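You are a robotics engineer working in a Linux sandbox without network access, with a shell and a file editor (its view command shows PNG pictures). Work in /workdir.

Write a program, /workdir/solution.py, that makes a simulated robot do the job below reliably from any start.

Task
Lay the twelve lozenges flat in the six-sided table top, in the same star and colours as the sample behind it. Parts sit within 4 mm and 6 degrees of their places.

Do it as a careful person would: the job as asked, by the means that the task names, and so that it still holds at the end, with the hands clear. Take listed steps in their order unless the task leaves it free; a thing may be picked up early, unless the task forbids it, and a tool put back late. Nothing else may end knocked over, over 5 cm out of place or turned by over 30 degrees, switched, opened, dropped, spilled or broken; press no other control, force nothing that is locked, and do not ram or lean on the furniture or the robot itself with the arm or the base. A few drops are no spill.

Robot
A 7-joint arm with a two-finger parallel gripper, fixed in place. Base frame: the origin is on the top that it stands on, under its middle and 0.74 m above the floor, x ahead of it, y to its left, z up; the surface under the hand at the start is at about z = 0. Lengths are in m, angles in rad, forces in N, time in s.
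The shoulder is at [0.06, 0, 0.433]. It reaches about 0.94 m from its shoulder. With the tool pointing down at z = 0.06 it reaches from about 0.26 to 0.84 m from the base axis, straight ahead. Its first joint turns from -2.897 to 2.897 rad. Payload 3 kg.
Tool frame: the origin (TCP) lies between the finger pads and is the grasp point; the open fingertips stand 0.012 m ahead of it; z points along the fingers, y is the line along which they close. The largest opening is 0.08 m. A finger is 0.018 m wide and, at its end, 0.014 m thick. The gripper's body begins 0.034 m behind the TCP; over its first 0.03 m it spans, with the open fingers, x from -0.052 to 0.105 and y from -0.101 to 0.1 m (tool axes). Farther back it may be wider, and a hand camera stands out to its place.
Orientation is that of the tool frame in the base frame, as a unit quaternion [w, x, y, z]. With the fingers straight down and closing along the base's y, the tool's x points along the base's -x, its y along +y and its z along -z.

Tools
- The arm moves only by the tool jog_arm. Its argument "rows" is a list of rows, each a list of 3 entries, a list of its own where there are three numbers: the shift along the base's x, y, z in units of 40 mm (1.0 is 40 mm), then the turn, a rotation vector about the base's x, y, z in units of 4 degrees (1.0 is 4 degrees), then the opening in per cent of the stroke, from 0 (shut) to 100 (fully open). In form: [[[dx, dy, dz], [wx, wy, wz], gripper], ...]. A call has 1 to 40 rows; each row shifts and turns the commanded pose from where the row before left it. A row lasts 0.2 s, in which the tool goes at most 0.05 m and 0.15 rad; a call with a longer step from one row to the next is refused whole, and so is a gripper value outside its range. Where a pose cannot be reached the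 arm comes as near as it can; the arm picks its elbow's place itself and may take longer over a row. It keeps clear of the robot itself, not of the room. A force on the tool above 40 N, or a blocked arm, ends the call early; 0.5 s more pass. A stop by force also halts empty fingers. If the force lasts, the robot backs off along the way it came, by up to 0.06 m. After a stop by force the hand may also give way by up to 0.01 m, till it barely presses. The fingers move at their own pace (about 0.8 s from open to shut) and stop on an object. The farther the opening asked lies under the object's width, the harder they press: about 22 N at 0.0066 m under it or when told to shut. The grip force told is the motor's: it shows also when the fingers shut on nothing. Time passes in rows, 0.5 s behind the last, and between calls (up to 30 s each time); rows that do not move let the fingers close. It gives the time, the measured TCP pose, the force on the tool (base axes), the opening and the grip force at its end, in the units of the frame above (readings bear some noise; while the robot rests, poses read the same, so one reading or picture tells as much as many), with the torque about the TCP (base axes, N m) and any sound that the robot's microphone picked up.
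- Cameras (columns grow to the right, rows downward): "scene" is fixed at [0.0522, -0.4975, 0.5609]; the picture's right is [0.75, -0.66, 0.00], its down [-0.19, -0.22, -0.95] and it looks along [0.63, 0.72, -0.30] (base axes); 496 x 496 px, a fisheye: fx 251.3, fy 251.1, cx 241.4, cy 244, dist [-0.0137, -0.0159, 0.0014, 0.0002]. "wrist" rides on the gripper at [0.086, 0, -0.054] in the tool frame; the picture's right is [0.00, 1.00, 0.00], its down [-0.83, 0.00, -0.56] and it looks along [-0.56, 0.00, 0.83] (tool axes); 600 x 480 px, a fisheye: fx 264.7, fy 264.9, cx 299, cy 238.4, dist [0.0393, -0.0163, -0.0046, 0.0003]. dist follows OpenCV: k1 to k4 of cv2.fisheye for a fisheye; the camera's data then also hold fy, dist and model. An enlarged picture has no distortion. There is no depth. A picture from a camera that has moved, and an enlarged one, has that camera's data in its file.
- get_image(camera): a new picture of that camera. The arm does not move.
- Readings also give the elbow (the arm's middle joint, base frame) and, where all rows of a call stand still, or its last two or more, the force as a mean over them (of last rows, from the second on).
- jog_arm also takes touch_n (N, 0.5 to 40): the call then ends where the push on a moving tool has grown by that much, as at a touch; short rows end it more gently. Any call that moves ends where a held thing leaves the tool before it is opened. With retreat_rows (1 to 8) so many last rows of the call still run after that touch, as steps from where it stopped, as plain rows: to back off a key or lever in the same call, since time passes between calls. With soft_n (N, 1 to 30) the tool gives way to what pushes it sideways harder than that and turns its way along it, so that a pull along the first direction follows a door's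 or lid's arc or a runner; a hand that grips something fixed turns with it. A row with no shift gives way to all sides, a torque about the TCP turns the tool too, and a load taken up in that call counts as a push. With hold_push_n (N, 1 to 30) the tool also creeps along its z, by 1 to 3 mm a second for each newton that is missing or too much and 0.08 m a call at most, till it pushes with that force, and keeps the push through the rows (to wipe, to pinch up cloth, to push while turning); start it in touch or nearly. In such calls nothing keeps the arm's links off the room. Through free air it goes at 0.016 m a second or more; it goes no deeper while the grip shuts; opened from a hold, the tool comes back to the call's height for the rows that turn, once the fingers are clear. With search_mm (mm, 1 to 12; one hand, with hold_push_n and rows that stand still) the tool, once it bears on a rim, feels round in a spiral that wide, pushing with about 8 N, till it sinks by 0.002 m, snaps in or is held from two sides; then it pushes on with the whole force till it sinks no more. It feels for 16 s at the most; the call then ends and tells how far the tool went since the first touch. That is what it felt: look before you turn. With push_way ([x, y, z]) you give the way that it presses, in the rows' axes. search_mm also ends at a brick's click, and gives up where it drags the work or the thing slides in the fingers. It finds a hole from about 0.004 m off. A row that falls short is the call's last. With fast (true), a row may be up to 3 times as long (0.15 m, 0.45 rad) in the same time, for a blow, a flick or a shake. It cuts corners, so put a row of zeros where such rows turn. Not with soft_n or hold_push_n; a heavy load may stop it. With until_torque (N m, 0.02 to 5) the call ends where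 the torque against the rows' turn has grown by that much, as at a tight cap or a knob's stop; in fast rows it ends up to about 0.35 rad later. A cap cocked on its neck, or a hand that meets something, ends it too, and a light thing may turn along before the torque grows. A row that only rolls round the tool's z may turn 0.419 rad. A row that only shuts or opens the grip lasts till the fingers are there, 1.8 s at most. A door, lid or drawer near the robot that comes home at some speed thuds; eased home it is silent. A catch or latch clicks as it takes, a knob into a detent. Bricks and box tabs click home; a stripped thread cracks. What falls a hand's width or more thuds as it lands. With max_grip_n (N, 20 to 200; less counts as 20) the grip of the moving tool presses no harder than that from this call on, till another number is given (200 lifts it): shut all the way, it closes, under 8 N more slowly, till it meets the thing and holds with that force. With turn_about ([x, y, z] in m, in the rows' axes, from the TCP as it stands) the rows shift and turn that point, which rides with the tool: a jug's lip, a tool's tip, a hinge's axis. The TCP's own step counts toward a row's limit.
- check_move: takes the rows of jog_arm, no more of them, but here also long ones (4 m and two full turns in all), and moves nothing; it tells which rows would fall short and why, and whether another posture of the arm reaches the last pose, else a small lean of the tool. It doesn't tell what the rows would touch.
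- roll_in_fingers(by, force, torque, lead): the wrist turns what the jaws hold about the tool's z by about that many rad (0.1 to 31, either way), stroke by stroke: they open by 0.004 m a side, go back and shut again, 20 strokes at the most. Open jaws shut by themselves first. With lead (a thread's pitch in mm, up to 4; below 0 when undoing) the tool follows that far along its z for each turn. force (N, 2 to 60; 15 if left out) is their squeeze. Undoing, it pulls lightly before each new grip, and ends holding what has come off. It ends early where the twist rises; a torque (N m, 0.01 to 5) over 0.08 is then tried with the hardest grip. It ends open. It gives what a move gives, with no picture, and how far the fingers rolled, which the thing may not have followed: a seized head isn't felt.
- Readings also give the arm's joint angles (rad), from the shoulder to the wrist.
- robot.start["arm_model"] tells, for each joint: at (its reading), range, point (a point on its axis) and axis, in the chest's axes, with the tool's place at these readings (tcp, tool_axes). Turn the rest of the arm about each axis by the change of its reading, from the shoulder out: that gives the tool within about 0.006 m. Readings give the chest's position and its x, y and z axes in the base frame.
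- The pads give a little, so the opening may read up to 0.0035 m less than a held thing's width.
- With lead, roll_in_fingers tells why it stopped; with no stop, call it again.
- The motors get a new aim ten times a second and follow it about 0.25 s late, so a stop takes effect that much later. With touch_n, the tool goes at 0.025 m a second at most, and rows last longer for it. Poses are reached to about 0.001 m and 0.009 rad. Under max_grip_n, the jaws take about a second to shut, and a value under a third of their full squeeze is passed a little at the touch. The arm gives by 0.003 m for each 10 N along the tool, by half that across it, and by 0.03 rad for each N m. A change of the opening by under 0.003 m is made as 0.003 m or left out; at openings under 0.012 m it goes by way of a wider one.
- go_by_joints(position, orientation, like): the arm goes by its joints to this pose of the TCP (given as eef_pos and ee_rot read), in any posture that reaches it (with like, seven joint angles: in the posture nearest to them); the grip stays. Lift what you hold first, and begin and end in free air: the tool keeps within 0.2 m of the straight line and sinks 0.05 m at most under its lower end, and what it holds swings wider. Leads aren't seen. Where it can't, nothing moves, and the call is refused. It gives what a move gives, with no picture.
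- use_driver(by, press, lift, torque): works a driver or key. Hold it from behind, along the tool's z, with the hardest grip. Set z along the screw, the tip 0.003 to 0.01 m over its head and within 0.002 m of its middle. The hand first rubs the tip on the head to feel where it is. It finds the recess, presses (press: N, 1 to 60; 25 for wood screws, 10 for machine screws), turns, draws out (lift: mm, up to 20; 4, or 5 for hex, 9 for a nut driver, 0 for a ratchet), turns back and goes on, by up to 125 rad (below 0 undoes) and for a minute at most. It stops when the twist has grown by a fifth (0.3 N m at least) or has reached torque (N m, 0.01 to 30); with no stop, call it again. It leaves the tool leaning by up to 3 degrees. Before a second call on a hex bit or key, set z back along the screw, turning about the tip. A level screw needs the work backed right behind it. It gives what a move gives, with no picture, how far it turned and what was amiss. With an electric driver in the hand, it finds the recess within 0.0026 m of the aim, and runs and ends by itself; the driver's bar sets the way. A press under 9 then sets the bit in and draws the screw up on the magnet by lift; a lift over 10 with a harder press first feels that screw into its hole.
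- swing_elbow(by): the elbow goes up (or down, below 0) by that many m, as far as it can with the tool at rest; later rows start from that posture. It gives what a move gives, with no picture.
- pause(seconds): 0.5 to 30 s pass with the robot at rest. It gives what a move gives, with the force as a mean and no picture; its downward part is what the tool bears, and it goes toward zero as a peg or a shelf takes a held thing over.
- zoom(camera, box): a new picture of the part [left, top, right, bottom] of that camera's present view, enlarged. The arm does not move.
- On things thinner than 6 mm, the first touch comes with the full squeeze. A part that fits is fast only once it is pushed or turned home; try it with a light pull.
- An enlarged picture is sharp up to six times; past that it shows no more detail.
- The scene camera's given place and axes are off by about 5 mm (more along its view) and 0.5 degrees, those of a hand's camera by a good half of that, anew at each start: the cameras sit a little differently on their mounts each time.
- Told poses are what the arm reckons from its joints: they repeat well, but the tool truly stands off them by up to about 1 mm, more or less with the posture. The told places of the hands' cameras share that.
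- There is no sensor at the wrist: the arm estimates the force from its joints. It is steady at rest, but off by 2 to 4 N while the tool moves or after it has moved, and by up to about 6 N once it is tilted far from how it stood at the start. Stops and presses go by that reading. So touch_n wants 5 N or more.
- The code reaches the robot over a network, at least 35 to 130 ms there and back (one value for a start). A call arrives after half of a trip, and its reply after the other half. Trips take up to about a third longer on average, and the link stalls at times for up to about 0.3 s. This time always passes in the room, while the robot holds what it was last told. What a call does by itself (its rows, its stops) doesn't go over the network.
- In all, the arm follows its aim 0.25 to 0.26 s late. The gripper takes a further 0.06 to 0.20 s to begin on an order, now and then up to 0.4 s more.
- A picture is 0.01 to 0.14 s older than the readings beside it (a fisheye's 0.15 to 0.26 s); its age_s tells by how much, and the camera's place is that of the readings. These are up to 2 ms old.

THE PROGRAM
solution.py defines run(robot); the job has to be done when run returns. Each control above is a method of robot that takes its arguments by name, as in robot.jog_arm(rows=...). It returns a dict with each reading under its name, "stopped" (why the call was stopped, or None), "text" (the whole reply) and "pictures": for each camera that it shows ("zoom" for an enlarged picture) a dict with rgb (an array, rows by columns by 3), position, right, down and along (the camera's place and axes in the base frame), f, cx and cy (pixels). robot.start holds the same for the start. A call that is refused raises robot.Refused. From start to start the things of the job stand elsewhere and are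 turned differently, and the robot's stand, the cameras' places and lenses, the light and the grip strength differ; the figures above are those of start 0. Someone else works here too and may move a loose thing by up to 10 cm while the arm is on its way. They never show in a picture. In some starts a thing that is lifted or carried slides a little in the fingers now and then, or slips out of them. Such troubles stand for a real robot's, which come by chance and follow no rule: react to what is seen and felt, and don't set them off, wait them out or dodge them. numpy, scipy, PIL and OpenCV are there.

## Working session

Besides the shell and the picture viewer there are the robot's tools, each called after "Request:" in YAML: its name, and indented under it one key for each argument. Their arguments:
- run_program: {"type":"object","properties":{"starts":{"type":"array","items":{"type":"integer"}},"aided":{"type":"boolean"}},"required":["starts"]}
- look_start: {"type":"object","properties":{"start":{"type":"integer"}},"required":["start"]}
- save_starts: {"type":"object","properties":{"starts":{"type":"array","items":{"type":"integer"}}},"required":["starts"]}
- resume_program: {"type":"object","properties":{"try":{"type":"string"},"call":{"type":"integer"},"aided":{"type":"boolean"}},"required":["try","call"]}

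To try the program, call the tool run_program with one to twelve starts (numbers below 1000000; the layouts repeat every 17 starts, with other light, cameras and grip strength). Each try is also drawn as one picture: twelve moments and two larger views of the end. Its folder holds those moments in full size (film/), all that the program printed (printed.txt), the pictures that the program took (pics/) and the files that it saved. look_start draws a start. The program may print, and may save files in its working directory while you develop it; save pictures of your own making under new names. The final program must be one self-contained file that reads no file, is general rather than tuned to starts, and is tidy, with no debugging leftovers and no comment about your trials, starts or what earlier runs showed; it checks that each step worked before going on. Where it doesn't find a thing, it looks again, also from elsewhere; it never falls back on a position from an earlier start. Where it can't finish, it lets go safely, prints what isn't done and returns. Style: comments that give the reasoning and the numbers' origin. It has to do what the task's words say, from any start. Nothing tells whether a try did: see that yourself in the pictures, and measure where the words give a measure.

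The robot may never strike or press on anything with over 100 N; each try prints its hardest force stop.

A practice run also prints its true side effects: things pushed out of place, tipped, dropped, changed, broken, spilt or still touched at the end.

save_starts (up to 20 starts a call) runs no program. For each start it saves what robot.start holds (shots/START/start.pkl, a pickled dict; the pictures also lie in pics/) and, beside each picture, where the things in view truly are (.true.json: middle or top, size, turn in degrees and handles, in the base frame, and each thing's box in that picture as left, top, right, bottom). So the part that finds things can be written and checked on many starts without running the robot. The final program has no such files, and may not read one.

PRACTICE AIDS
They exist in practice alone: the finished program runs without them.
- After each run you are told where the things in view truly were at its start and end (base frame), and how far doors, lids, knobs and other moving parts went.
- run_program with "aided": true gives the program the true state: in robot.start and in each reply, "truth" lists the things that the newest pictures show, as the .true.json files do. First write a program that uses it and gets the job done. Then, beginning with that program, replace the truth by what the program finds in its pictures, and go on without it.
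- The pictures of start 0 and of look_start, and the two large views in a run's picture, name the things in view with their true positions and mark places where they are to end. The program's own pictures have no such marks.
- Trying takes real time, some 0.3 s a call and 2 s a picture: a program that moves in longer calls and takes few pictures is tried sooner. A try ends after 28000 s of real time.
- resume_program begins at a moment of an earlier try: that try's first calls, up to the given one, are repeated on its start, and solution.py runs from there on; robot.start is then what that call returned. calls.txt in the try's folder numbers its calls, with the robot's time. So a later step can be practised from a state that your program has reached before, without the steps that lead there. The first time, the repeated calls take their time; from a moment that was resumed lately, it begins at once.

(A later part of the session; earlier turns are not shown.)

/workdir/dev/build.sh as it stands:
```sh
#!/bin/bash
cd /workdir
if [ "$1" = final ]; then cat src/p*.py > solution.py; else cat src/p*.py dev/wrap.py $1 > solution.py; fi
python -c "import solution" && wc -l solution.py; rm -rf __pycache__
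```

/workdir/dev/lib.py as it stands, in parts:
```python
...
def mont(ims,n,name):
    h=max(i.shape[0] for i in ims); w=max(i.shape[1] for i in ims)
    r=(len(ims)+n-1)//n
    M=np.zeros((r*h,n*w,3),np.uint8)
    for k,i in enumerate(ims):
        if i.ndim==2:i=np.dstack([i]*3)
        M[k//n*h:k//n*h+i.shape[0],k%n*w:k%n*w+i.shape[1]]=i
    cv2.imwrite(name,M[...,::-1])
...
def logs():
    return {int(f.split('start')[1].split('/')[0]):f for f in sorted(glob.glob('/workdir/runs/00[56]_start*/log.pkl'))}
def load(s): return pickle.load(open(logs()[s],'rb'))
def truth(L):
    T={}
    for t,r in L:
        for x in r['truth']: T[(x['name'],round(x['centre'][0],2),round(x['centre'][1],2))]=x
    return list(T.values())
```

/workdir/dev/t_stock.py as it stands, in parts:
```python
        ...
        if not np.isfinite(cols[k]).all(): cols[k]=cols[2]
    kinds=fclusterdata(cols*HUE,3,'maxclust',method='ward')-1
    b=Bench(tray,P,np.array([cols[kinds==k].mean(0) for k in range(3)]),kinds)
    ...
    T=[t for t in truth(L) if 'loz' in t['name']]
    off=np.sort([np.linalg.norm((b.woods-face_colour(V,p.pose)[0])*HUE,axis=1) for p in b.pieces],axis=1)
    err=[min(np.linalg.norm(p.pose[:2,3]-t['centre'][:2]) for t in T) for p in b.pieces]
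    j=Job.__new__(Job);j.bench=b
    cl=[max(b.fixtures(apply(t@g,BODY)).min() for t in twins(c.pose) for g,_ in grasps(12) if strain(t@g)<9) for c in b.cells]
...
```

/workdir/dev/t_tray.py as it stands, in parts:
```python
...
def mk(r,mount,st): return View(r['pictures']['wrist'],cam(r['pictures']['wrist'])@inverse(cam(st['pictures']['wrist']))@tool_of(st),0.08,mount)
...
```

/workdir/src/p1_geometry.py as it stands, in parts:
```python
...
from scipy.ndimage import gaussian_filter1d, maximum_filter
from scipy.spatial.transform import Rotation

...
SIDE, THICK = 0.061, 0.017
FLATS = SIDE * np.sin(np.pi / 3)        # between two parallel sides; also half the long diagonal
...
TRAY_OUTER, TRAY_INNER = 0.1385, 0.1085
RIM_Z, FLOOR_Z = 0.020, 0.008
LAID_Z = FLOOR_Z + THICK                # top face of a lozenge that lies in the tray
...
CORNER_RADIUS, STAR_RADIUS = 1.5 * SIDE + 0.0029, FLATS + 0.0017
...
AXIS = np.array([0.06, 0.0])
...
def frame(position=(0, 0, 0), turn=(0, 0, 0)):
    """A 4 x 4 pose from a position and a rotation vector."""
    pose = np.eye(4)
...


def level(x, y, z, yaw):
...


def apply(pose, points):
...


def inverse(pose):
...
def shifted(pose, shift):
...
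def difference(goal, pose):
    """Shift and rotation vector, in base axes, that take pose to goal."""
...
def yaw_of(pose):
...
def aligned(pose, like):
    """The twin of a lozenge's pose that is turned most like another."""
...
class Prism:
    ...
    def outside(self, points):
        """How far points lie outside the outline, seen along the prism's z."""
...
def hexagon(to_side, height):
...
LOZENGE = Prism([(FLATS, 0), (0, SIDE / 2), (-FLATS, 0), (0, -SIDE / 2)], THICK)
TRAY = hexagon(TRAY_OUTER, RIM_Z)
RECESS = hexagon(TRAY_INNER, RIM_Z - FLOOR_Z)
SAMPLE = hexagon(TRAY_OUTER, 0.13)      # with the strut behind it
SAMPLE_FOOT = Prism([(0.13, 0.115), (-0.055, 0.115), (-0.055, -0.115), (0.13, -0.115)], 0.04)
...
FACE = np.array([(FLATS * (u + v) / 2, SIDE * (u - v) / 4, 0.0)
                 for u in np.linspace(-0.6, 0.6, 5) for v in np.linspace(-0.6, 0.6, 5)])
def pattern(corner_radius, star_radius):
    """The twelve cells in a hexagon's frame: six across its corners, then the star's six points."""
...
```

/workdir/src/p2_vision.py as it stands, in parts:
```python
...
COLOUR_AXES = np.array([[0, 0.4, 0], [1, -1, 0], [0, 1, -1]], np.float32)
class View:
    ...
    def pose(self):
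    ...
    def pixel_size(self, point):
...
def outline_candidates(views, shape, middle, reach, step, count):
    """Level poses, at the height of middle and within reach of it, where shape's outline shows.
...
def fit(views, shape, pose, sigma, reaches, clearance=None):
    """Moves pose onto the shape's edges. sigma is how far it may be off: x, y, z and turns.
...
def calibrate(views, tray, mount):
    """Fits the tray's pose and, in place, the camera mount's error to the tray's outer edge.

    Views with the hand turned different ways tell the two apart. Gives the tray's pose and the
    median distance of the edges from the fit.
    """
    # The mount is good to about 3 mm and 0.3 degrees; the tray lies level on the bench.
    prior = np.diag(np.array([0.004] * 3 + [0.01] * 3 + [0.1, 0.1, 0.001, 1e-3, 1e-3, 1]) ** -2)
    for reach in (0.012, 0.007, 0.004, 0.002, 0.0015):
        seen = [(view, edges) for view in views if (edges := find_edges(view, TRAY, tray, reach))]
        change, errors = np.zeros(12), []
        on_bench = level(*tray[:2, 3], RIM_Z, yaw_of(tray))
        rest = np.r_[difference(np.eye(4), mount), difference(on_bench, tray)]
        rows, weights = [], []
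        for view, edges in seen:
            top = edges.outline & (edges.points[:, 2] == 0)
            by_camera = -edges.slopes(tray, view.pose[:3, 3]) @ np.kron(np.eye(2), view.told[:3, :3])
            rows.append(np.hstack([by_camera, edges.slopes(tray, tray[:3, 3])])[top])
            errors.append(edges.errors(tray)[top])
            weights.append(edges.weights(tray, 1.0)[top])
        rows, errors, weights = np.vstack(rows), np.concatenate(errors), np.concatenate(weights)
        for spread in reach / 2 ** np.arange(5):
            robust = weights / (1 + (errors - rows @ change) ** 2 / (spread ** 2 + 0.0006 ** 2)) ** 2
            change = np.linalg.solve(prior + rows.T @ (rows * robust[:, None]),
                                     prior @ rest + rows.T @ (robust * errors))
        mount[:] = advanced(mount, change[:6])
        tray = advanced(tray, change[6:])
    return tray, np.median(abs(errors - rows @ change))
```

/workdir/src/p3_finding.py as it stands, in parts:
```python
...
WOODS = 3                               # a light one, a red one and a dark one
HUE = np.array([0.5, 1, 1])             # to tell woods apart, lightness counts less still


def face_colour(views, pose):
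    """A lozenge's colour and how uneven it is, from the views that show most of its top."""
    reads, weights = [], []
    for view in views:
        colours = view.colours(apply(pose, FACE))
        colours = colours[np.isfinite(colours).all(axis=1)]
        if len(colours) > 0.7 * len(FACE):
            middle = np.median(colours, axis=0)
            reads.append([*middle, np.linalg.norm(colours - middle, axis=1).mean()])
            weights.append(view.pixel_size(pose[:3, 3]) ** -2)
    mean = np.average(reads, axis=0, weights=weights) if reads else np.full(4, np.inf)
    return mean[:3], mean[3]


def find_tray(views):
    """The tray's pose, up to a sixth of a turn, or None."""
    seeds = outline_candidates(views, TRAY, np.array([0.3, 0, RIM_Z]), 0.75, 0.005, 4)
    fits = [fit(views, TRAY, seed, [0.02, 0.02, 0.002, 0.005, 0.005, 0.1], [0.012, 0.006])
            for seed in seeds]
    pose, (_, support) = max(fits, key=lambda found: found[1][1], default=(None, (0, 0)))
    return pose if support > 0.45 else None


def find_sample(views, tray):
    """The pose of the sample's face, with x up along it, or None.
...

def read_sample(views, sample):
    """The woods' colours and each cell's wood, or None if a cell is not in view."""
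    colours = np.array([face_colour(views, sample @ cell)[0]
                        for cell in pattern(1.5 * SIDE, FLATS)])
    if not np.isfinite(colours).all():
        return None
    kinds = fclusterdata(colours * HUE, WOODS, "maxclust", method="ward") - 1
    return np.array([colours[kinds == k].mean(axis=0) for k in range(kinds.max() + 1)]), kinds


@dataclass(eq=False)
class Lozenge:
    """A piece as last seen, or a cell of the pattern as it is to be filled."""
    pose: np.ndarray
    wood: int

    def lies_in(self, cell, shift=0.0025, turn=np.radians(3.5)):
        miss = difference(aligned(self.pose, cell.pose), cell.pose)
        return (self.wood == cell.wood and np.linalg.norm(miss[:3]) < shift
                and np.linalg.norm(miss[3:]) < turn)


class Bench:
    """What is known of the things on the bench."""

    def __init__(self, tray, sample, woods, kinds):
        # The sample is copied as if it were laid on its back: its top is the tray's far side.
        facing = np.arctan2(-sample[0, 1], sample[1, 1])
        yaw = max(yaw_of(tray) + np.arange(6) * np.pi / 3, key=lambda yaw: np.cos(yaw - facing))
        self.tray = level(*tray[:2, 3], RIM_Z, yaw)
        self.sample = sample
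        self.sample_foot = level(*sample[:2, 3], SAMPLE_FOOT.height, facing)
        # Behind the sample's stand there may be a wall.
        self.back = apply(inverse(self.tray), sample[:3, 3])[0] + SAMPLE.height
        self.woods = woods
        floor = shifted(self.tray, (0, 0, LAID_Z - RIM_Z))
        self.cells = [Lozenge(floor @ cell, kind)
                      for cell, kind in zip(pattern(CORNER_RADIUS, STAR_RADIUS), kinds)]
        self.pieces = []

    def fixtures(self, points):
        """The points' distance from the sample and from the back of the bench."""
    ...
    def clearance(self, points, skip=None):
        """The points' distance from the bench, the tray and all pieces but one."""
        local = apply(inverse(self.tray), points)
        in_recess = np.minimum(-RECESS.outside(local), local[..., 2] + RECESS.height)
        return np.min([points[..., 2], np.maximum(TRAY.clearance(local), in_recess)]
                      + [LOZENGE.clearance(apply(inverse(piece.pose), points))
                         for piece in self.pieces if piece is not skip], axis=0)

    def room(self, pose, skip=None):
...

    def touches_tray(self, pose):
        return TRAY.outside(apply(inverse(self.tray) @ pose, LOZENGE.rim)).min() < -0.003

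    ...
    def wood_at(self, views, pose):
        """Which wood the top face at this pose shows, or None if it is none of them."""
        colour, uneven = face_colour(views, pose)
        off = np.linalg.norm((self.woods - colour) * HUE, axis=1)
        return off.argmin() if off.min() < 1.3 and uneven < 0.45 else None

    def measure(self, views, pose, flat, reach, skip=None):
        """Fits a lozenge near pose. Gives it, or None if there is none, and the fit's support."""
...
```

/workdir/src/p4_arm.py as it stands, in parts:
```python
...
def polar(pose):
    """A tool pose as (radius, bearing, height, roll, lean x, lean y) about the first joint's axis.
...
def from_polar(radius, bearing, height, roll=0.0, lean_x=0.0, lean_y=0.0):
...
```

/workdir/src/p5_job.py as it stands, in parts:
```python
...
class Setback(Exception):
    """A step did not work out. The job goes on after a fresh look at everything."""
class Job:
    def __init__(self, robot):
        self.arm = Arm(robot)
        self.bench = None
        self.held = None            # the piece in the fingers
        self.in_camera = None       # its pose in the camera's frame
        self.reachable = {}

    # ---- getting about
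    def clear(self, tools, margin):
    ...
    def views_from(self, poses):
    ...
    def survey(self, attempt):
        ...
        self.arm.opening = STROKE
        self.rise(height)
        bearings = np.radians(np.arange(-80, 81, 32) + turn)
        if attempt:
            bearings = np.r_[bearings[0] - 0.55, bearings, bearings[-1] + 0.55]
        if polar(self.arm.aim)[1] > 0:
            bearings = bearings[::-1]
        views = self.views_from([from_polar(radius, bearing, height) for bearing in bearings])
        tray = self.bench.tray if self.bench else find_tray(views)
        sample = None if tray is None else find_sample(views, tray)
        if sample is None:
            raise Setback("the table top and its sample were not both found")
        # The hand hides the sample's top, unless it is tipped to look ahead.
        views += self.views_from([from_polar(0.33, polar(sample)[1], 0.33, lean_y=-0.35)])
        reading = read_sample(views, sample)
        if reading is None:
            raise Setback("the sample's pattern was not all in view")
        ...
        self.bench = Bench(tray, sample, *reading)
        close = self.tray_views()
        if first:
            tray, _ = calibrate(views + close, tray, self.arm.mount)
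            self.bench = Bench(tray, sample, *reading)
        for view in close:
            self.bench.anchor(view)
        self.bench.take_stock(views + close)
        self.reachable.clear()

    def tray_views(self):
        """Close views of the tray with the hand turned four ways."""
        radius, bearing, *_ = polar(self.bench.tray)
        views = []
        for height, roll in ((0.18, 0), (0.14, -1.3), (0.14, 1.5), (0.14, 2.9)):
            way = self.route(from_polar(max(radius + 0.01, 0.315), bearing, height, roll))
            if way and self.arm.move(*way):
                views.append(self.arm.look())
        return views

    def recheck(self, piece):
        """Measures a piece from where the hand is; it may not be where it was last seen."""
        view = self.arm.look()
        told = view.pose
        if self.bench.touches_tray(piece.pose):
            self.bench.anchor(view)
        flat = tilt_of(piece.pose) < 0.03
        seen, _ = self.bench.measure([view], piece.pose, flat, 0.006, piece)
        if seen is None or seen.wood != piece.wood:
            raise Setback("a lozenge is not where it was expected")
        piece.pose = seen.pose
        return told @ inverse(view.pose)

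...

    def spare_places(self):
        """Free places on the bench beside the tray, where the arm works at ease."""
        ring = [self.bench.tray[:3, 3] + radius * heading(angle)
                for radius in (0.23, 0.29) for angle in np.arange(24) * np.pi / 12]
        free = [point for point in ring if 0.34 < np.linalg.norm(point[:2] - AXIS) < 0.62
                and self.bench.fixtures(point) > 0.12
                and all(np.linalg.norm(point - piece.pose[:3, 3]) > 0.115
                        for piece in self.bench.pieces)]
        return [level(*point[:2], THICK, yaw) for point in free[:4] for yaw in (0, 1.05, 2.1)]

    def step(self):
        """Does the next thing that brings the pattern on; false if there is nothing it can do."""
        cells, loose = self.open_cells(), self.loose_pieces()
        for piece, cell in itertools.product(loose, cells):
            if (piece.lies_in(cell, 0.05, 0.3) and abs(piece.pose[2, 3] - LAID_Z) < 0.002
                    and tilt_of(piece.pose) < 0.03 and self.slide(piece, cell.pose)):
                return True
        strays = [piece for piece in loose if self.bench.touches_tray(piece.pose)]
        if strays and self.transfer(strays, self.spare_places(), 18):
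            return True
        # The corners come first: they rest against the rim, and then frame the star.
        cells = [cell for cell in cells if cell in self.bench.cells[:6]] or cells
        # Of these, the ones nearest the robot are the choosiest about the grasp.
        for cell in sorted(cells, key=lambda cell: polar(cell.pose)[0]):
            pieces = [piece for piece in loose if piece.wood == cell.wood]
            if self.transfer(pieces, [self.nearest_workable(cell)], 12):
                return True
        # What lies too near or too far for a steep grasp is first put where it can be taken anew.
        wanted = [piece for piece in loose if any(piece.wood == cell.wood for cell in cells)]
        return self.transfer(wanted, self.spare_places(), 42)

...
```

```bash
cd /workdir/dev && cat > t_col.py <<'E'
from t_tray import *
cal=pickle.load(open('cal.pkl','rb'))
INV=np.linalg.inv(COLOUR_AXES)
D=[]
for s in logs():
    L=load(s);tray,mount=cal[s];V=[mk(r,mount,L[0][1]) for t,r in L[1:]]
    P=find_sample(V[:6],tray);T=truth(L)
    items=[(['maple','cherry','walnut'].index(t['name'].split()[0]),level(*t['centre'][:2],.017,np.radians(t['yaw']))) for t in T if 'loz' in t['name']]
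    items+=[(3+k,P@c) for k,c in zip([0]*6+[1,2]*3,pattern(1.5*SIDE,FLATS))]
    items+=[(6,shifted(tray,(0,0,.005))@c) for c in pattern(.07,.04)]
    for k,p in items:
        for i,v in enumerate(V):
            c,u=face_colour([v],p)
            if np.isfinite(u) and u<.3 and v.pixel_size(p[:3,3])<.0019: D.append([s,k,i,*(INV@c)**2])
D=np.array(D);np.save('col.npy',D)
E
python t_col.py; cat > t_col2.py <<'E'
from lib import *
D=np.load('col.npy');rgb=D[:,3:]
cols=[(255,255,120),(255,60,30),(150,100,255),(0,255,0),(255,0,255),(0,200,255),(255,160,0)]
ims=[]
l=np.log(rgb);q=np.sqrt(rgb)
for X,Y,xr,yr in ((l[:,0]-l[:,1],l[:,1],(0,1),(3.3,5.6)),(l[:,0]-l[:,1],l[:,1]-l[:,2],(0,1),(0,1.2)),(q[:,0]-q[:,1],q[:,1]*.4,(-.2,4.5),(2,6.6)),(q[:,0]-q[:,1],q[:,1]-q[:,2],(-.2,4.5),(0,4.5))):
    im=np.zeros((450,600,3),np.uint8)
    for x,y,k in zip(X,Y,D[:,1].astype(int)): cv2.circle(im,(int((x-xr[0])/(xr[1]-xr[0])*600),int(450-(y-yr[0])/(yr[1]-yr[0])*450)),1,cols[k],-1)
    cv2.rectangle(im,(0,0),(599,449),(255,255,255));ims.append(im)
mont(ims,2,'/tmp/v/a.png')
E
python t_col2.py
```

```text
(no output)
```

View /tmp/v/a.png

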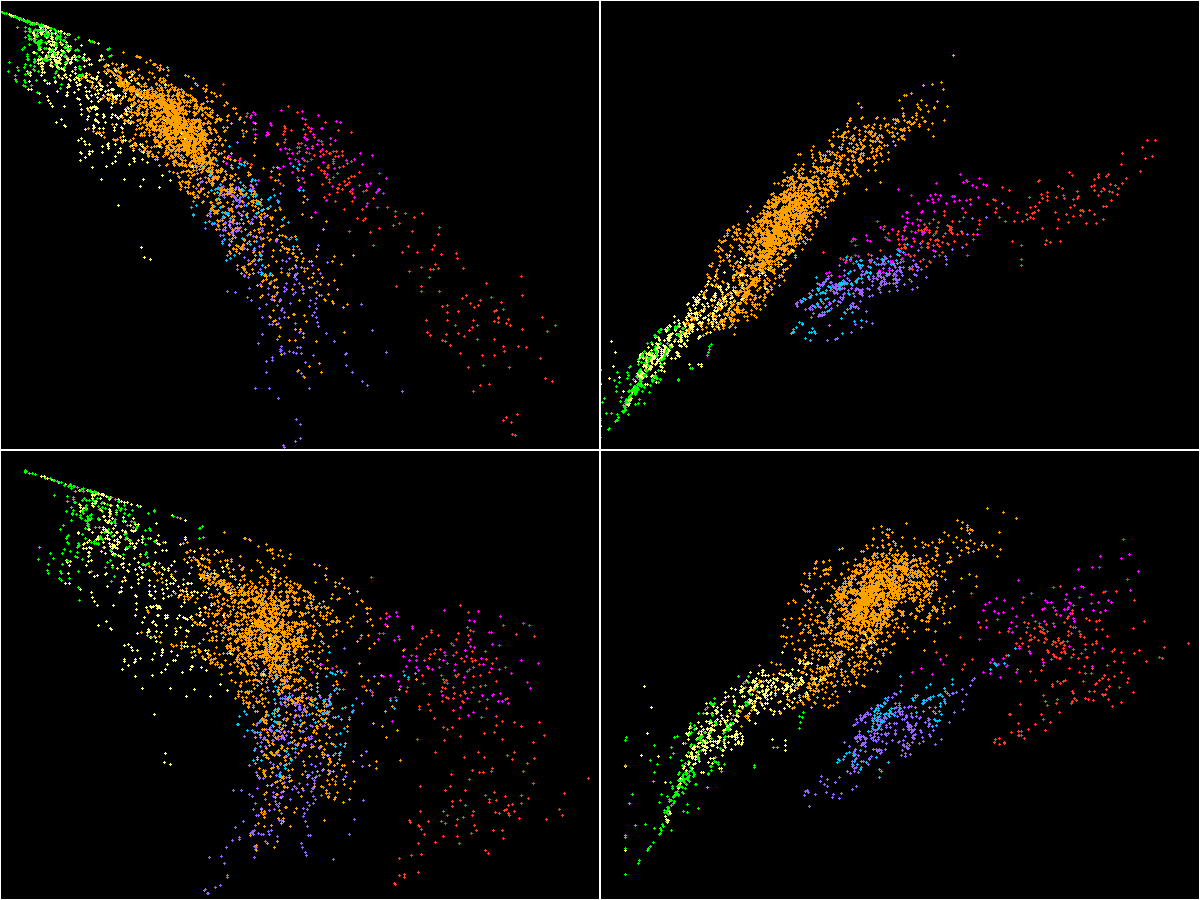

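```bash
cd /workdir/dev && cat > t_col3.py <<'E'
from lib import *
D=np.load('col.npy');q=np.sqrt(D[:,3:]);A=np.array([[0,.4,0],[1,-1,0],[0,1,-1]]);F=q@A.T
K=D[:,1].astype(int);C=np.where(K==6,3,K%3);S=D[:,0]
R=F.copy()
for s in set(S):
    for c in range(4): m=(S==s)&(C==c);R[m]-=F[m].mean(0)
for c in range(4):
    w,v=np.linalg.eigh(np.cov(R[C==c].T));print(c,np.round(np.sqrt(w),2),np.round(v[:,2],2),np.round(v[:,0],2),F[C==c].mean(0).round(2))
def test(f,name):
    mar=[];offs=[];tr=[]
    for s in set(S):
        G=f(F);P=np.array([G[(S==s)&(K==3+c)].mean(0) for c in range(3)]+[G[(S==s)&(K==6)].mean(0)])
        m=(S==s)&((K<3)|(K==6));d=np.linalg.norm(G[m][:,None]-P,axis=2);own=d[np.arange(m.sum()),C[m]].copy();d[np.arange(m.sum()),C[m]]=99
        mar+=list(zip(d.min(1)-own,C[m],d.argmin(1),own))
    mar=np.array(mar);print(name)
    for c in range(4):
        x=mar[mar[:,1]==c];print('  ',c,'wrong %d/%d'%((x[:,0]<0).sum(),len(x)),np.bincount(x[x[:,0]<0,2].astype(int),minlength=4),'margin pct',np.percentile(x[:,0],[0,1,5,50]).round(2),'own',np.percentile(x[:,3],[50,99,100]).round(2))
W=sum(np.cov(R[C==c].T) for c in range(4))/4;w,v=np.linalg.eigh(W);M=(v/np.sqrt(w)).T*.25;print(M.round(2))
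test(lambda F:F@M.T,'lda')
# chroma divided by the fall of saturation with lightness
for top in (6.8,7.2,7.6,8.2):
  for p in (0.5,1):
    def f(F):
        g=(np.minimum(F[:,0],4.4)/4.4)**p*np.minimum(1,(top-F[:,0])/(top-4.4));return np.c_[F[:,1]/g,F[:,2]/g,.15*F[:,0]]
    test(f,(top,p))
E
python t_col3.py
```

```text
0 [0.11 0.21 0.66] [-0.75  0.44  0.49] [-0.25 -0.88  0.4 ] [5.51 0.78 1.67]
1 [0.09 0.21 0.78] [-0.9   0.14 -0.41] [ 0.43  0.48 -0.77] [3.91 3.38 2.52]
2 [0.05 0.12 0.54] [-0.94 -0.15 -0.31] [-0.14 -0.65  0.75] [3.53 2.09 1.72]
3 [0.06 0.35 0.55] [-0.88  0.36  0.3 ] [-0.23 -0.89  0.38] [4.58 1.91 2.93]
[[ 0.49  1.83 -0.98]
 [ 0.01  0.33  0.63]
 [-0.42  0.09 -0.04]]
lda
   0 wrong 56/420 [ 0  0  0 56] margin pct [nan nan nan nan] own [0.59 1.41 1.44]
   1 wrong 2/201 [0 0 2 0] margin pct [nan nan nan nan] own [nan nan nan]
   2 wrong 1/260 [0 0 0 1] margin pct [nan nan nan nan] own [0.45 1.49 1.51]
   3 wrong 16/1912 [16  0  0  0] margin pct [nan nan nan nan] own [0.3  0.85 0.99]
(6.8, 0.5)
   0 wrong 185/420 [  0   0  48 137] margin pct [nan nan nan nan] own [0.98 3.44 6.51]
   1 wrong 2/201 [0 0 2 0] margin pct [nan nan nan nan] own [nan nan nan]
   2 wrong 0/260 [0 0 0 0] margin pct [nan nan nan nan] own [0.3  0.51 0.6 ]
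   3 wrong 75/1912 [54  4 17  0] margin pct [nan nan nan nan] own [0.36 1.58 2.36]
(6.8, 1)
   0 wrong 170/420 [  0   0  51 119] margin pct [nan nan nan nan] own [0.98 3.42 6.51]
   1 wrong 10/201 [ 0  0 10  0] margin pct [nan nan nan nan] own [nan nan nan]
   2 wrong 39/260 [ 0 39  0  0] margin pct [nan nan nan nan] own [0.46 1.2  1.4 ]
   3 wrong 114/1912 [52 38 24  0] margin pct [nan nan nan nan] own [0.39 1.57 2.34]
(7.2, 0.5)
   0 wrong 75/420 [ 0  0 18 57] margin pct [nan nan nan nan] own [0.62 2.08 4.11]
   1 wrong 2/201 [0 0 2 0] margin pct [nan nan nan nan] own [nan nan nan]
   2 wrong 0/260 [0 0 0 0] margin pct [nan nan nan nan] own [0.3  0.51 0.6 ]
   3 wrong 45/1912 [21  3 21  0] margin pct [nan nan nan nan] own [0.32 1.2  1.67]
(7.2, 1)
   0 wrong 66/420 [ 0  0 12 54] margin pct [nan nan nan nan] own [0.62 2.08 4.11]
   1 wrong 12/201 [ 0  0 12  0] margin pct [nan nan nan nan] own [nan nan nan]
   2 wrong 41/260 [ 0 41  0  0] margin pct [nan nan nan nan] own [0.46 1.2  1.4 ]
   3 wrong 111/1912 [39 45 27  0] margin pct [nan nan nan nan] own [0.36 1.39 1.73]
(7.6, 0.5)
   0 wrong 21/420 [ 0  0  3 18] margin pct [nan nan nan nan] own [0.55 2.14 3.21]
   1 wrong 2/201 [0 0 2 0] margin pct [nan nan nan nan] own [nan nan nan]
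   2 wrong 0/260 [0 0 0 0] margin pct [nan nan nan nan] own [0.3  0.51 0.6 ]
   3 wrong 60/1912 [36  3 21  0] margin pct [nan nan nan nan] own [0.31 1.1  1.35]
(7.6, 1)
   0 wrong 14/420 [ 0  0  0 14] margin pct [nan nan nan nan] own [0.55 2.14 3.21]
   1 wrong 12/201 [ 0  0 12  0] margin pct [nan nan nan nan] own [nan nan nan]
   2 wrong 44/260 [ 0 44  0  0] margin pct [nan nan nan nan] own [0.46 1.2  1.4 ]
   3 wrong 138/1912 [56 54 28  0] margin pct [nan nan nan nan] own [0.35 1.37 1.74]
(8.2, 0.5)
   0 wrong 10/420 [ 0  0  0 10] margin pct [nan nan nan nan] own [0.51 2.11 2.57]
   1 wrong 2/201 [0 0 2 0] margin pct [nan nan nan nan] own [nan nan nan]
   2 wrong 0/260 [0 0 0 0] margin pct [nan nan nan nan] own [0.3  0.51 0.6 ]
   3 wrong 72/1912 [42  4 26  0] margin pct [nan nan nan nan] own [0.3  1.03 1.35]
(8.2, 1)
   0 wrong 7/420 [0 0 0 7] margin pct [nan nan nan nan] own [0.51 2.11 2.57]
   1 wrong 11/201 [ 0  0 11  0] margin pct [nan nan nan nan] own [nan nan nan]
   2 wrong 45/260 [ 0 45  0  0] margin pct [nan nan nan nan] own [0.46 1.2  1.4 ]
   3 wrong 157/1912 [61 62 34  0] margin pct [nan nan nan nan] own [0.33 1.4  1.75]/workdir/dev/t_col3.py:12: RuntimeWarning: Mean of empty slice.
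  G=f(F);P=np.array([G[(S==s)&(K==3+c)].mean(0) for c in range(3)]+[G[(S==s)&(K==6)].mean(0)])
numpy/_core/_methods.py:136: RuntimeWarning: invalid value encountered in divide
  ret = um.true_divide(
```

```bash
cd /workdir && python - <<'E'
p='/workdir/src/p3_finding.py'
s=open(p).read()
s=s.replace('''HUE = np.array([0.5, 1, 1])             # to tell woods apart, lightness counts less still
''','''
# Bright light washes a wood's colour out. These axes discount that: along each, one wood varies
# by about 0.25 between sun and shade, while the woods lie 1.5 and more apart on the first.
TONE_AXES = np.array([[0.5, 1.85, -1], [0, 0.3, 0.6], [-0.4, 0, 0]])
''')
s=s.replace('''    """A lozenge's colour and how uneven it is, from the views that show most of its top."""''','''    """A lozenge's tone and how uneven it is, from the views that show most of its top."""''')
s=s.replace('''    mean = np.average(reads, axis=0, weights=weights) if reads else np.full(4, np.inf)
    return mean[:3], mean[3]''','''    mean = np.average(reads, axis=0, weights=weights) if reads else np.full(4, np.nan)
    return TONE_AXES @ mean[:3], mean[3]''')
s=s.replace('colours * HUE','colours').replace('(self.woods - colour) * HUE','self.woods - colour')
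s=s.replace("off.min() < 1.3 and","off.min() < 1.6 and")
s=s.replace('''        return np.min([points[..., 2], np.maximum(TRAY.clearance(local), in_recess)]
                      + [LOZENGE.clearance(apply(inverse(piece.pose), points))
                         for piece in self.pieces if piece is not skip], axis=0)
''','''        gaps = np.minimum(points[..., 2], np.maximum(TRAY.clearance(local), in_recess))
        flat = points.reshape(-1, 3)
        low, high = flat.min(axis=0) - 0.09, flat.max(axis=0) + 0.09
        for piece in self.pieces:
            if piece is not skip and (low < piece.pose[:3, 3]).all() and (piece.pose[:3, 3] < high).all():
                gaps = np.minimum(gaps, LOZENGE.clearance(apply(inverse(piece.pose), points)))
        return gaps
''')
open(p,'w').write(s)
p='/workdir/src/p5_job.py'
s=open(p).read()
a=s.index('    def spare_places');b=s.index('    def step')
s=s[:a]+'''    def spare_places(self):
        """Free places where the arm works at ease. They are taken from where pieces have lain
        and half way between two such, since there is sure to be bench there."""
        points = [(a + b) / 2 for a, b in itertools.combinations_with_replacement(self.lain, 2)]
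        free = [point for point in points if self.bench.fixtures(point) > 0.08
                and self.bench.clearance(apply(frame(point), TRAY.rim * 0.47)).min() > 0.008]
        free.sort(key=lambda point: abs(np.linalg.norm(point[:2] - AXIS) - 0.45))
        return [level(*point, yaw) for point in free[:3] for yaw in np.radians((0, 60, 120))]

'''+s[b:]
s=s.replace('''        self.reachable = {}
''','''        self.lain = []              # the points on the bench where pieces were found
        self.reachable = {}
''')
s=s.replace('''        self.reachable.clear()
''','''        self.lain = self.lain or [np.array([*piece.pose[:2, 3], THICK]) for piece in self.bench.pieces]
        self.reachable.clear()
''')
open(p,'w').write(s)
E
cd dev; sed -i 's/cols\*HUE/cols/; s/(b.woods-face_colour(V,p.pose)\[0\])\*HUE/b.woods-face_colour(V,p.pose)[0]/; s/j.bench=b$/j.bench=b;j.lain=[p.pose[:3,3] for p in b.pieces]/' t_stock.py
cat >> t_stock.py <<'E'
    for t in T:
        p,m=b.measure(V,level(*t['centre'][:2],.017,np.radians(t['yaw'])),True,.004,min(b.pieces,key=lambda p:np.linalg.norm(p.pose[:2,3]-t['centre'][:2])))
        if p is None or m<.78 or min(np.linalg.norm(p.pose[:2,3]-t['centre'][:2]) for p in b.pieces)>.006: print('    ',t['name'],t['centre'],m,p is None)
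E
python t_stock.py
```

```text
10 [0 0 0 0 0 0 2 1 2 1 2 1] 12 [6 3 3] err 2.3 off max 1.06 margin 0.71 uneven 0.15 8.3s clear 0.059 spare 9
11 [0 0 0 0 0 0 1 2 1 2 1 2] 12 [6 3 3] err 3.0 off max 0.96 margin 0.90 uneven 0.15 8.6s clear 0.047 spare 9
17 [0 0 0 0 0 0 1 2 1 2 1 2] 12 [6 3 3] err 3.0 off max 0.97 margin 0.61 uneven 0.13 8.5s clear 0.035 spare 9
18 [0 0 0 0 0 0 2 1 2 1 2 1] 12 [6 3 3] err 1.6 off max 0.97 margin 0.74 uneven 0.17 8.4s clear 0.035 spare 9
19 [0 0 0 0 0 0 2 1 2 1 2 1] 11 [6 4 1] err 5.0 off max 1.36 margin 0.24 uneven 0.38 35.1s clear 0.035 spare 9
     cherry lozenge [0.455, -0.012, 0.009] 1.0 True
     cherry lozenge [0.387, 0.672, 0.009] 1.0 True
20 [0 0 0 0 0 0 2 1 2 1 2 1] 12 [6 3 3] err 2.6 off max 1.05 margin 0.66 uneven 0.18 8.1s clear 0.034 spare 9
21 [0 0 0 0 0 0 2 1 2 1 2 1] 12 [6 3 3] err 3.7 off max 0.75 margin 1.04 uneven 0.14 8.8s clear 0.034 spare 9
     maple lozenge [0.587, 0.367, 0.009] 0.7543062417572917 False
22 [0 0 0 0 0 0 2 1 2 1 2 1] 12 [6 3 3] err 4.2 off max 0.57 margin 1.05 uneven 0.19 9.3s clear 0.051 spare 9
23 [0 0 0 0 0 0 2 1 2 1 2 1] 12 [6 3 3] err 2.6 off max 1.45 margin 0.03 uneven 0.17 9.7s clear 0.031 spare 9
7 [0 0 0 0 0 0 2 1 2 1 2 1] 12 [6 3 3] err 2.8 off max 0.85 margin 0.71 uneven 0.17 9.4s clear 0.043 spare 9
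8 [0 0 0 0 0 0 2 1 2 1 2 1] 12 [6 3 3] err 3.0 off max 1.05 margin 0.70 uneven 0.15 8.5s clear 0.031 spare 9
9 [2 2 2 2 2 2 0 1 0 1 0 1] 12 [3 3 6] err 3.0 off max 1.09 margin 0.38 uneven 0.20 8.5s clear 0.081 spare 9
12 [0 0 0 0 0 0 2 1 2 1 2 1] 12 [6 3 3] err 2.6 off max 0.87 margin 0.87 uneven 0.13 8.1s clear 0.066 spare 9
13 [0 0 0 0 0 0 2 1 2 1 2 1] 12 [6 3 3] err 2.7 off max 0.76 margin 0.73 uneven 0.11 8.4s clear 0.057 spare 9
14 [0 0 0 0 0 0 2 1 2 1 2 1] 12 [6 3 3] err 2.5 off max 0.74 margin 0.86 uneven 0.13 8.1s clear 0.038 spare 9
15 [2 2 2 2 2 2 0 1 0 1 0 1] 12 [3 3 6] err 2.9 off max 0.99 margin 0.62 uneven 0.17 8.4s clear 0.031 spare 9
16 [0 0 0 0 0 0 2 1 2 1 2 1] 12 [6 3 3] err 3.1 off max 0.98 margin 0.64 uneven 0.14 8.7s clear 0.065 spare 9
```

```bash
cd /workdir && python - <<'E'
p='/workdir/src/p3_finding.py'
s=open(p).read()
a=s.index('def face_colour');b=s.index('def find_tray')
s=s[:a]+'''def tone_at(views, points):
    """The tone of a surface and how uneven it is, from the views that show most of its points."""
    reads, weights = [], []
    for view in views:
        colours = view.colours(points)
        colours = colours[np.isfinite(colours).all(axis=1)]
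        if len(colours) > 0.7 * len(points):
            middle = np.median(colours, axis=0)
            reads.append([*middle, np.linalg.norm(colours - middle, axis=1).mean()])
            weights.append(view.pixel_size(points.mean(axis=0)) ** -2)
    mean = np.average(reads, axis=0, weights=weights) if reads else np.full(4, np.nan)
    return TONE_AXES @ mean[:3], mean[3]


'''+s[b:]
a=s.index('def read_sample')
s=s[:a]+'''def read_sample(views, sample):
    """Each wood's tone and each cell's wood, or None if a cell is not in view."""
    tones = np.array([tone_at(views, apply(sample @ cell, FACE))[0]
                      for cell in pattern(1.5 * SIDE, FLATS)])
    if not np.isfinite(tones).all():
        return None
    kinds = fclusterdata(tones, WOODS, "maxclust", method="ward") - 1
    return np.array([tones[kinds == k].mean(axis=0) for k in range(WOODS)]), kinds


def facing(sample):
    """The way from the sample's front to its back."""
    return np.arctan2(-sample[0, 1], sample[1, 1])


@dataclass(eq=False)
class Lozenge:
    """A piece as last seen, or a cell of the pattern as it is to be filled."""
    pose: np.ndarray
    wood: int = -1
    tone: np.ndarray = None
    support: float = 0.0

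    def lies_in(self, cell, shift=0.0022, turn=np.radians(3.5)):
        miss = difference(aligned(self.pose, cell.pose), cell.pose)
        return (self.wood == cell.wood and np.linalg.norm(miss[:3]) < shift
                and np.linalg.norm(miss[3:]) < turn)


class Bench:
    """What is known of the things on the bench."""

    def __init__(self, tray, sample, woods, kinds):
        # The sample is copied as if it were laid on its back: its top is the tray's far side.
        yaw = max(yaw_of(tray) + np.arange(6) * np.pi / 3,
                  key=lambda yaw: np.cos(yaw - facing(sample)))
        self.tray = level(*tray[:2, 3], RIM_Z, yaw)
        self.sample = sample
        self.woods = woods
        laid = shifted(self.tray, (0, 0, LAID_Z - RIM_Z))
        self.cells = [Lozenge(laid @ cell, kind)
                      for cell, kind in zip(pattern(CORNER_RADIUS, STAR_RADIUS), kinds)]
        self.pieces = []

    def fixtures(self, points):
        """The points' distance from the sample, and from a wall that may stand right behind it."""
        foot = level(*self.sample[:2, 3], SAMPLE_FOOT.height, facing(self.sample))
        return np.min([SAMPLE.clearance(apply(inverse(self.sample), points)),
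                       SAMPLE_FOOT.clearance(apply(inverse(foot), points)),
                       (foot[:3, 3] - points) @ self.tray[:3, 0] + SAMPLE.height], axis=0)

    def clearance(self, points, skip=None):
        """The points' distance from the bench, the tray and the near pieces but one."""
        local = apply(inverse(self.tray), points)
        in_recess = np.minimum(-RECESS.outside(local), local[..., 2] + RECESS.height)
        gaps = np.minimum(points[..., 2], np.maximum(TRAY.clearance(local), in_recess))
        low, high = points.reshape(-1, 3).min(axis=0), points.reshape(-1, 3).max(axis=0)
        for piece in self.pieces:
            middle = piece.pose[:3, 3]
            if piece is not skip and np.linalg.norm(middle - np.clip(middle, low, high)) < 0.075:
                gaps = np.minimum(gaps, LOZENGE.clearance(apply(inverse(piece.pose), points)))
        return gaps

    def room(self, pose, skip=None):
        """The gap all round a lozenge at this pose, taken at half its height."""
        points = np.vstack([LOZENGE.rim, FACE]) - (0, 0, THICK / 2)
        return self.clearance(apply(pose, points), skip).min()

    def over_tray(self, pose):
        return TRAY.outside(apply(inverse(self.tray) @ pose, LOZENGE.rim)).min() < -0.003

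    def anchor(self, view):
        """Corrects a view's pose by the tray's edge, which it shows to a fraction of a millimetre.

        The told pose is off by up to a millimetre or two, differently in each posture of the arm.
        """
        seen, _ = fit([view], TRAY, self.tray, [0.0015, 0.0015, 0.001] + [0.004] * 3,
                      [0.004, 0.002, 0.0015], self.clearance)
        view.told = self.tray @ inverse(seen) @ view.told

    def measure(self, views, pose, flat, reach, skip=None):
        """The lozenge whose edges lie within reach of pose, or None if there is none."""
        shown = [view for view in views
                 if np.isfinite(view.colours(apply(pose, FACE))).mean() > 0.7]
        views = sorted(shown, key=lambda view: view.pixel_size(pose[:3, 3]))[:4]
        sigma = [0.01, 0.01, 0.0005, 0.002, 0.002, 0.2] if flat else [0.01] * 3 + [0.2] * 3
        reaches = [reach, *(r for r in (0.004, 0.002) if r < reach), 0.0015]
        pose, (worst, mean) = fit(views, LOZENGE, pose, sigma, reaches,
                                  lambda points: self.clearance(points, skip))
        tone, uneven = tone_at(views, apply(pose, FACE))
        return Lozenge(pose, -1, tone, mean) if worst > 0.25 and mean > 0.68 and uneven < 0.3 else None

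    def take_stock(self, views):
        """Finds the pieces anew: in the cells, flat on the bench, and then in any other pose."""
        self.pieces = []
        rim = hexagon((TRAY_INNER + TRAY_OUTER) / 2, 0).rim
        tray_tone, _ = tone_at(views, apply(self.tray, rim))

        def is_wood(piece):
            # A gap between laid pieces has a lozenge's outline too, but shows the tray.
            off = np.linalg.norm(self.woods - piece.tone, axis=1).min()
            return off < 2 and not (self.over_tray(piece.pose)
                                    and np.linalg.norm(tray_tone - piece.tone) < 0.8 * off)

        def add(seeds, flat, reach):
            found = [piece for seed in seeds if (piece := self.measure(views, seed, flat, reach))]
            for piece in sorted(found, key=lambda piece: -piece.support):
                if (len(self.pieces) < len(self.cells) and is_wood(piece)
                        and self.room(piece.pose) > -0.003 and self.fixtures(piece.pose[:3, 3]) > 0):
                    self.pieces.append(piece)

        def seeds(height, reach, count):
            if len(self.pieces) == len(self.cells):
                return []
            middle = np.array([*self.tray[:2, 3], height])
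            return [seed for seed in outline_candidates(views, LOZENGE, middle, reach, 0.004, count)
                    if self.room(seed) > -0.007 and self.fixtures(seed[:3, 3]) > 0]

        for cell in self.cells:
            add([cell.pose], True, 0.002)
        add(seeds(THICK, 0.66, 50), True, 0.007)
        add(seeds(LAID_Z, TRAY_INNER, 25), True, 0.007)
        for height in (0.026, 0.034, 0.042):
            add(seeds(height, 0.66, 50), False, 0.01)
        self.sort_woods()

    def sort_woods(self):
        """Gives each piece its wood. The sample is lit otherwise than the bench, so the tones are
        matched as a set, which a common shift does not upset. From then on the pieces' own count."""
        tones = np.array([piece.tone for piece in self.pieces]).reshape(-1, 3)
        kinds = np.array([cell.wood for cell in self.cells])
        _, cells = linear_sum_assignment(((tones[:, None] - self.woods[kinds]) ** 2).sum(axis=2))
        for piece, wood in zip(self.pieces, kinds[cells]):
            piece.wood = wood
        if len(self.pieces) == len(self.cells):
            self.woods = np.array([tones[kinds[cells] == k].mean(axis=0) for k in range(WOODS)])
'''
open(p,'w').write(s)
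p='/workdir/src/p1_geometry.py'
s=open(p).read()
s=s.replace("from scipy.spatial","from scipy.optimize import linear_sum_assignment\nfrom scipy.spatial")
open(p,'w').write(s)
p='/workdir/src/p5_job.py'
s=open(p).read()
s=s.replace('touches_tray','over_tray')
a=s.index('        tray = self.bench.tray if self.bench');b=s.index('    def tray_views')
s=s[:a]+'''        if self.bench is None:
            close = self.learn_layout(views)
        else:
            sample = find_sample(views, self.bench.tray)
            self.bench.sample = self.bench.sample if sample is None else sample
            close = self.tray_views()
        self.bench.pieces = []
        for view in close:
            self.bench.anchor(view)
        self.bench.take_stock(views + close)
        self.lain = self.lain or [np.array([*piece.pose[:2, 3], THICK]) for piece in self.bench.pieces]
        self.reachable.clear()

    def learn_layout(self, views):
        """Finds the tray and the sample, reads the pattern, and gives close views of the tray."""
        tray = find_tray(views)
        sample = None if tray is None else find_sample(views, tray)
        if sample is None:
            raise Setback("the table top and its sample were not both found")
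        # The hand hides the sample's top, unless it is tipped to look ahead.
        ahead = self.views_from([from_polar(0.33, polar(sample)[1], 0.33, lean_y=-0.35)])
        reading = read_sample(views + ahead, sample)
        if reading is None:
            raise Setback("the sample's pattern was not all in view")
        self.bench = Bench(tray, sample, *reading)
        close = self.tray_views()
        self.bench = Bench(calibrate(views + close, tray, self.arm.mount), sample, *reading)
        return close

'''+s[b:]
s=s.replace('''        seen, _ = self.bench.measure([view], piece.pose, flat, 0.006, piece)
        if seen is None or seen.wood != piece.wood:''','''        seen = self.bench.measure([view], piece.pose, flat, 0.006, piece)
        if seen is None or np.linalg.norm(seen.tone - self.bench.woods[piece.wood]) > 1.6:''')
open(p,'w').write(s)
p='/workdir/src/p2_vision.py'
s=open(p).read()
s=s.replace('''Gives the tray's pose and the
    median distance of the edges from the fit.''','''Gives the tray's pose.''').replace("    return tray, np.median(abs(errors - rows @ change))","    return tray")
s=s.replace("        change, errors = np.zeros(12), []\n","        change = np.zeros(12)\n").replace("        rows, weights = [], []\n","        rows, errors, weights = [], [], []\n")
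open(p,'w').write(s)
E
dev/build.sh
```

```text
1219 solution.py
```

Request:
run_program:
  starts: [3]
  aided: true

```text
start 3: the program crashed; ended at 37 s after 28 calls; force stops 0; side effects: none; picture: runs/008_start3/film.png
truly, at the start (base frame, m): maple lozenge middle [0.156, 0.297, 0.009], turned -79.0 degrees; maple lozenge middle [0.35, -0.2, 0.009], turned -25.0 degrees; maple lozenge middle [0.507, 0.44, 0.009], turned -112.0 degrees; maple lozenge middle [0.159, -0.342, 0.009], turned -129.0 degrees; maple lozenge middle [0.462, 0.291, 0.009], turned -110.0 degrees; maple lozenge middle [0.334, -0.341, 0.009], turned -34.0 degrees; walnut lozenge middle [0.33, 0.302, 0.009], turned -14.0 degrees; cherry lozenge middle [0.46, -0.218, 0.009], turned -91.0 degrees; walnut lozenge middle [0.203, -0.2, 0.009], turned -88.0 degrees; cherry lozenge middle [0.385, 0.469, 0.009], turned 99.0 degrees; walnut lozenge middle [0.552, -0.209, 0.009], turned -99.0 degrees; cherry lozenge middle [0.183, 0.446, 0.009], turned -130.0 degrees
truly, at the end (base frame, m): maple lozenge middle [0.156, 0.297, 0.009], turned -79.0 degrees; maple lozenge middle [0.35, -0.2, 0.009], turned -25.0 degrees; maple lozenge middle [0.507, 0.44, 0.009], turned -112.0 degrees; maple lozenge middle [0.159, -0.342, 0.009], turned -129.0 degrees; maple lozenge middle [0.462, 0.291, 0.009], turned -110.0 degrees; maple lozenge middle [0.334, -0.341, 0.009], turned -34.0 degrees; walnut lozenge middle [0.33, 0.302, 0.009], turned -14.0 degrees; cherry lozenge middle [0.46, -0.218, 0.009], turned -91.0 degrees; walnut lozenge middle [0.203, -0.2, 0.009], turned -88.0 degrees; cherry lozenge middle [0.385, 0.469, 0.009], turned 99.0 degrees; walnut lozenge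 middle [0.552, -0.209, 0.009], turned -99.0 degrees; cherry lozenge middle [0.183, 0.446, 0.009], turned -130.0 degrees; table top middle [0.355, 0.05, 0.01], turned -90.0 degrees; sample middle [0.635, 0.144, 0.144], turned -90.0 degrees
survey (0,) pic 11 t=37 pieces 12 [6, 3, 3] kinds [0, 0, 0, 0, 0, 0, 2, 1, 2, 1, 2, 1] open 12 real 27
Traceback (most recent call last):
  File "solution.py", line 1216, in run
    try: _run(R())
         ~~~~^^^^^
  File "solution.py", line 1134, in run
    done = job.work()
  File "solution.py", line 1116, in work
    self.survey(lost)
    ~~~~~~~~~~~^^^^^^
  File "solution.py", line 1169, in new
    def new(self,*a,**k): return fn(old,self,*a,**k)
                                 ~~^^^^^^^^^^^^^^^^^
  File "solution.py", line 1188, in survey
    if self.bench.touches_tray(p.pose) or tilt_of(p.pose)>.03 or p.pose[2,3]>.02: print('   odd piece',f(p.pose[:3,3]),'tilt %.1f'%np.degrees(tilt_of(p.pose)),near(p.pose))
       ^^^^^^^^^^^^^^^^^^^^^^^
AttributeError: 'Bench' object has no attribute 'touches_tray'
```

```bash
cd /workdir && sed -i 's/touches_tray/over_tray/' dev/wrap.py && dev/build.sh && wc -l src/*
```

```text
1219 solution.py
  151 src/p1_geometry.py
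  259 src/p2_vision.py
  207 src/p3_finding.py
   99 src/p4_arm.py
  426 src/p5_job.py
 1142 total
```

Request:
run_program:
  starts: [3]
  aided: true

```text
start 3: the program ran to its end; ended at 469 s after 505 calls; force stops 0; side effects: none; picture: runs/009_start3/film.png
truly, at the start (base frame, m): maple lozenge middle [0.156, 0.297, 0.009], turned -79.0 degrees; maple lozenge middle [0.35, -0.2, 0.009], turned -25.0 degrees; maple lozenge middle [0.507, 0.44, 0.009], turned -112.0 degrees; maple lozenge middle [0.159, -0.342, 0.009], turned -129.0 degrees; maple lozenge middle [0.462, 0.291, 0.009], turned -110.0 degrees; maple lozenge middle [0.334, -0.341, 0.009], turned -34.0 degrees; walnut lozenge middle [0.33, 0.302, 0.009], turned -14.0 degrees; cherry lozenge middle [0.46, -0.218, 0.009], turned -91.0 degrees; walnut lozenge middle [0.203, -0.2, 0.009], turned -88.0 degrees; cherry lozenge middle [0.385, 0.469, 0.009], turned 99.0 degrees; walnut lozenge middle [0.552, -0.209, 0.009], turned -99.0 degrees; cherry lozenge middle [0.183, 0.446, 0.009], turned -130.0 degrees
truly, at the end (base frame, m): maple lozenge middle [0.156, 0.297, 0.009], turned -79.0 degrees; maple lozenge middle [0.354, 0.143, 0.017], turned 0.0 degrees; maple lozenge middle [0.355, -0.042, 0.017], turned 179.0 degrees; maple lozenge middle [0.273, 0.003, 0.017], turned -60.0 degrees; maple lozenge middle [0.273, 0.096, 0.017], turned -120.0 degrees; maple lozenge middle [0.334, -0.341, 0.009], turned -34.0 degrees; walnut lozenge middle [0.33, 0.302, 0.009], turned -14.0 degrees; cherry lozenge middle [0.46, -0.218, 0.009], turned -91.0 degrees; walnut lozenge middle [0.203, -0.2, 0.009], turned -88.0 degrees; cherry lozenge middle [0.385, 0.469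, 0.009], turned 99.0 degrees; walnut lozenge middle [0.552, -0.209, 0.009], turned -99.0 degrees; cherry lozenge middle [0.183, 0.446, 0.009], turned -130.0 degrees; table top middle [0.354, 0.05, 0.01], turned -90.0 degrees; sample middle [0.635, 0.144, 0.144], turned -90.0 degrees
rque: [0.0, -0.32, -0.08]
width: 0.0798
finger_force: 0.0
joint angles: [-1.855 [0.3536, -0.0028, 0.2804] [-1.0, -0.7, 0.4] 0.0798
     [call 469] stop: clock: 445.7
eef_pos: [0.3525, -0.0276, 0.2804]
ee_rot: [0.044, 0.044, 0.998, -0.003]
contact_force: [0.3, -0.9, 1.2]
torque: [0.06, 0.0, 0.04]
width: 0.0798
finger_force: 0.1
joint angles: [-1.946, 0 [0.3525, -0.0276, 0.2804] [0.3, -0.9, 1.2] 0.0798
     [call 471] stop: clock: 446.5
eef_pos: [0.3507, -0.0391, 0.2803]
ee_rot: [0.044, 0.065, 0.997, -0.004]
contact_force: [-1.2, -1.7, 0.8]
torque: [0.11, -0.22, 0.03]
width: 0.0798
finger_force: 0.2
joint angles: [-1.969 [0.3507, -0.0391, 0.2803] [-1.2, -1.7, 0.8] 0.0798
     [call 473] stop: clock: 447.4
eef_pos: [0.3501, -0.0412, 0.2808]
ee_rot: [0.043, 0.065, 0.997, -0.005]
contact_force: [0.3, -1.0, 0.3]
torque: [-0.01, -0.12, -0.01]
width: 0.0798
finger_force: 0.0
joint angles: [-2.00 [0.3501, -0.0412, 0.2808] [0.3, -1.0, 0.3] 0.0798
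     [call 475] stop: clock: 448.2
eef_pos: [0.3512, -0.0308, 0.2806]
ee_rot: [0.043, 0.051, 0.998, -0.003]
contact_force: [-0.5, -1.2, 1.0]
torque: [0.11, -0.2, -0.01]
width: 0.0798
finger_force: 0.1
joint angles: [-1.976 [0.3512, -0.0308, 0.2806] [-0.5, -1.2, 1.0] 0.0798
     [call 477] stop: clock: 449.0
eef_pos: [0.3527, -0.0083, 0.2813]
ee_rot: [0.044, 0.011, 0.999, -0.002]
contact_force: [0.3, -1.0, 1.7]
torque: [-0.03, -0.08, -0.01]
width: 0.0798
finger_force: 0.1
joint angles: [-1.90 [0.3527, -0.0083, 0.2813] [0.3, -1.0, 1.7] 0.0798
     [call 479] stop: clock: 450.1
eef_pos: [0.3514, 0.03, 0.2811]
ee_rot: [0.044, -0.054, 0.998, 0.001]
contact_force: [-1.0, -2.4, 0.2]
torque: [0.26, -0.19, 0.02]
width: 0.0798
finger_force: 0.0
joint angles: [-1.789, 0 [0.3514, 0.03, 0.2811] [-1.0, -2.4, 0.2] 0.0798
survey (0,) pic 116 t=450 pieces 12 [6, 3, 3] kinds [0, 0, 0, 0, 0, 0, 2, 1, 2, 1, 2, 1] open 8 real 23
   odd piece [448.7, -201.6, 52.9] tilt 37.1 truth-est [11.3, -16.4, -35.4] yaw -68.5 tilt 0
   odd piece [383.2, 459.2, 24.9] tilt 0.6 truth-est [1.8, 9.8, -7.4] yaw -2.0 tilt 0
take wood 0 r 0.440 az -51 roll -14 lean 0 call 499 t=450 checks 213
Looking again: the arm did not get to where it was sent.
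     [call 505] stop: clock: 468.7
eef_pos: [0.3521, 0.0304, 0.2812]
ee_rot: [0.043, -0.053, 0.998, 0.002]
contact_force: [-0.8, -1.4, 0.6]
torque: [0.02, -0.2, -0.04]
width: 0.0798
finger_force: 0.1
joint angles: [-1.782, [0.3521, 0.0304, 0.2812] [-0.8, -1.4, 0.6] 0.0798
Not done: 8 of the twelve places are not filled.
```

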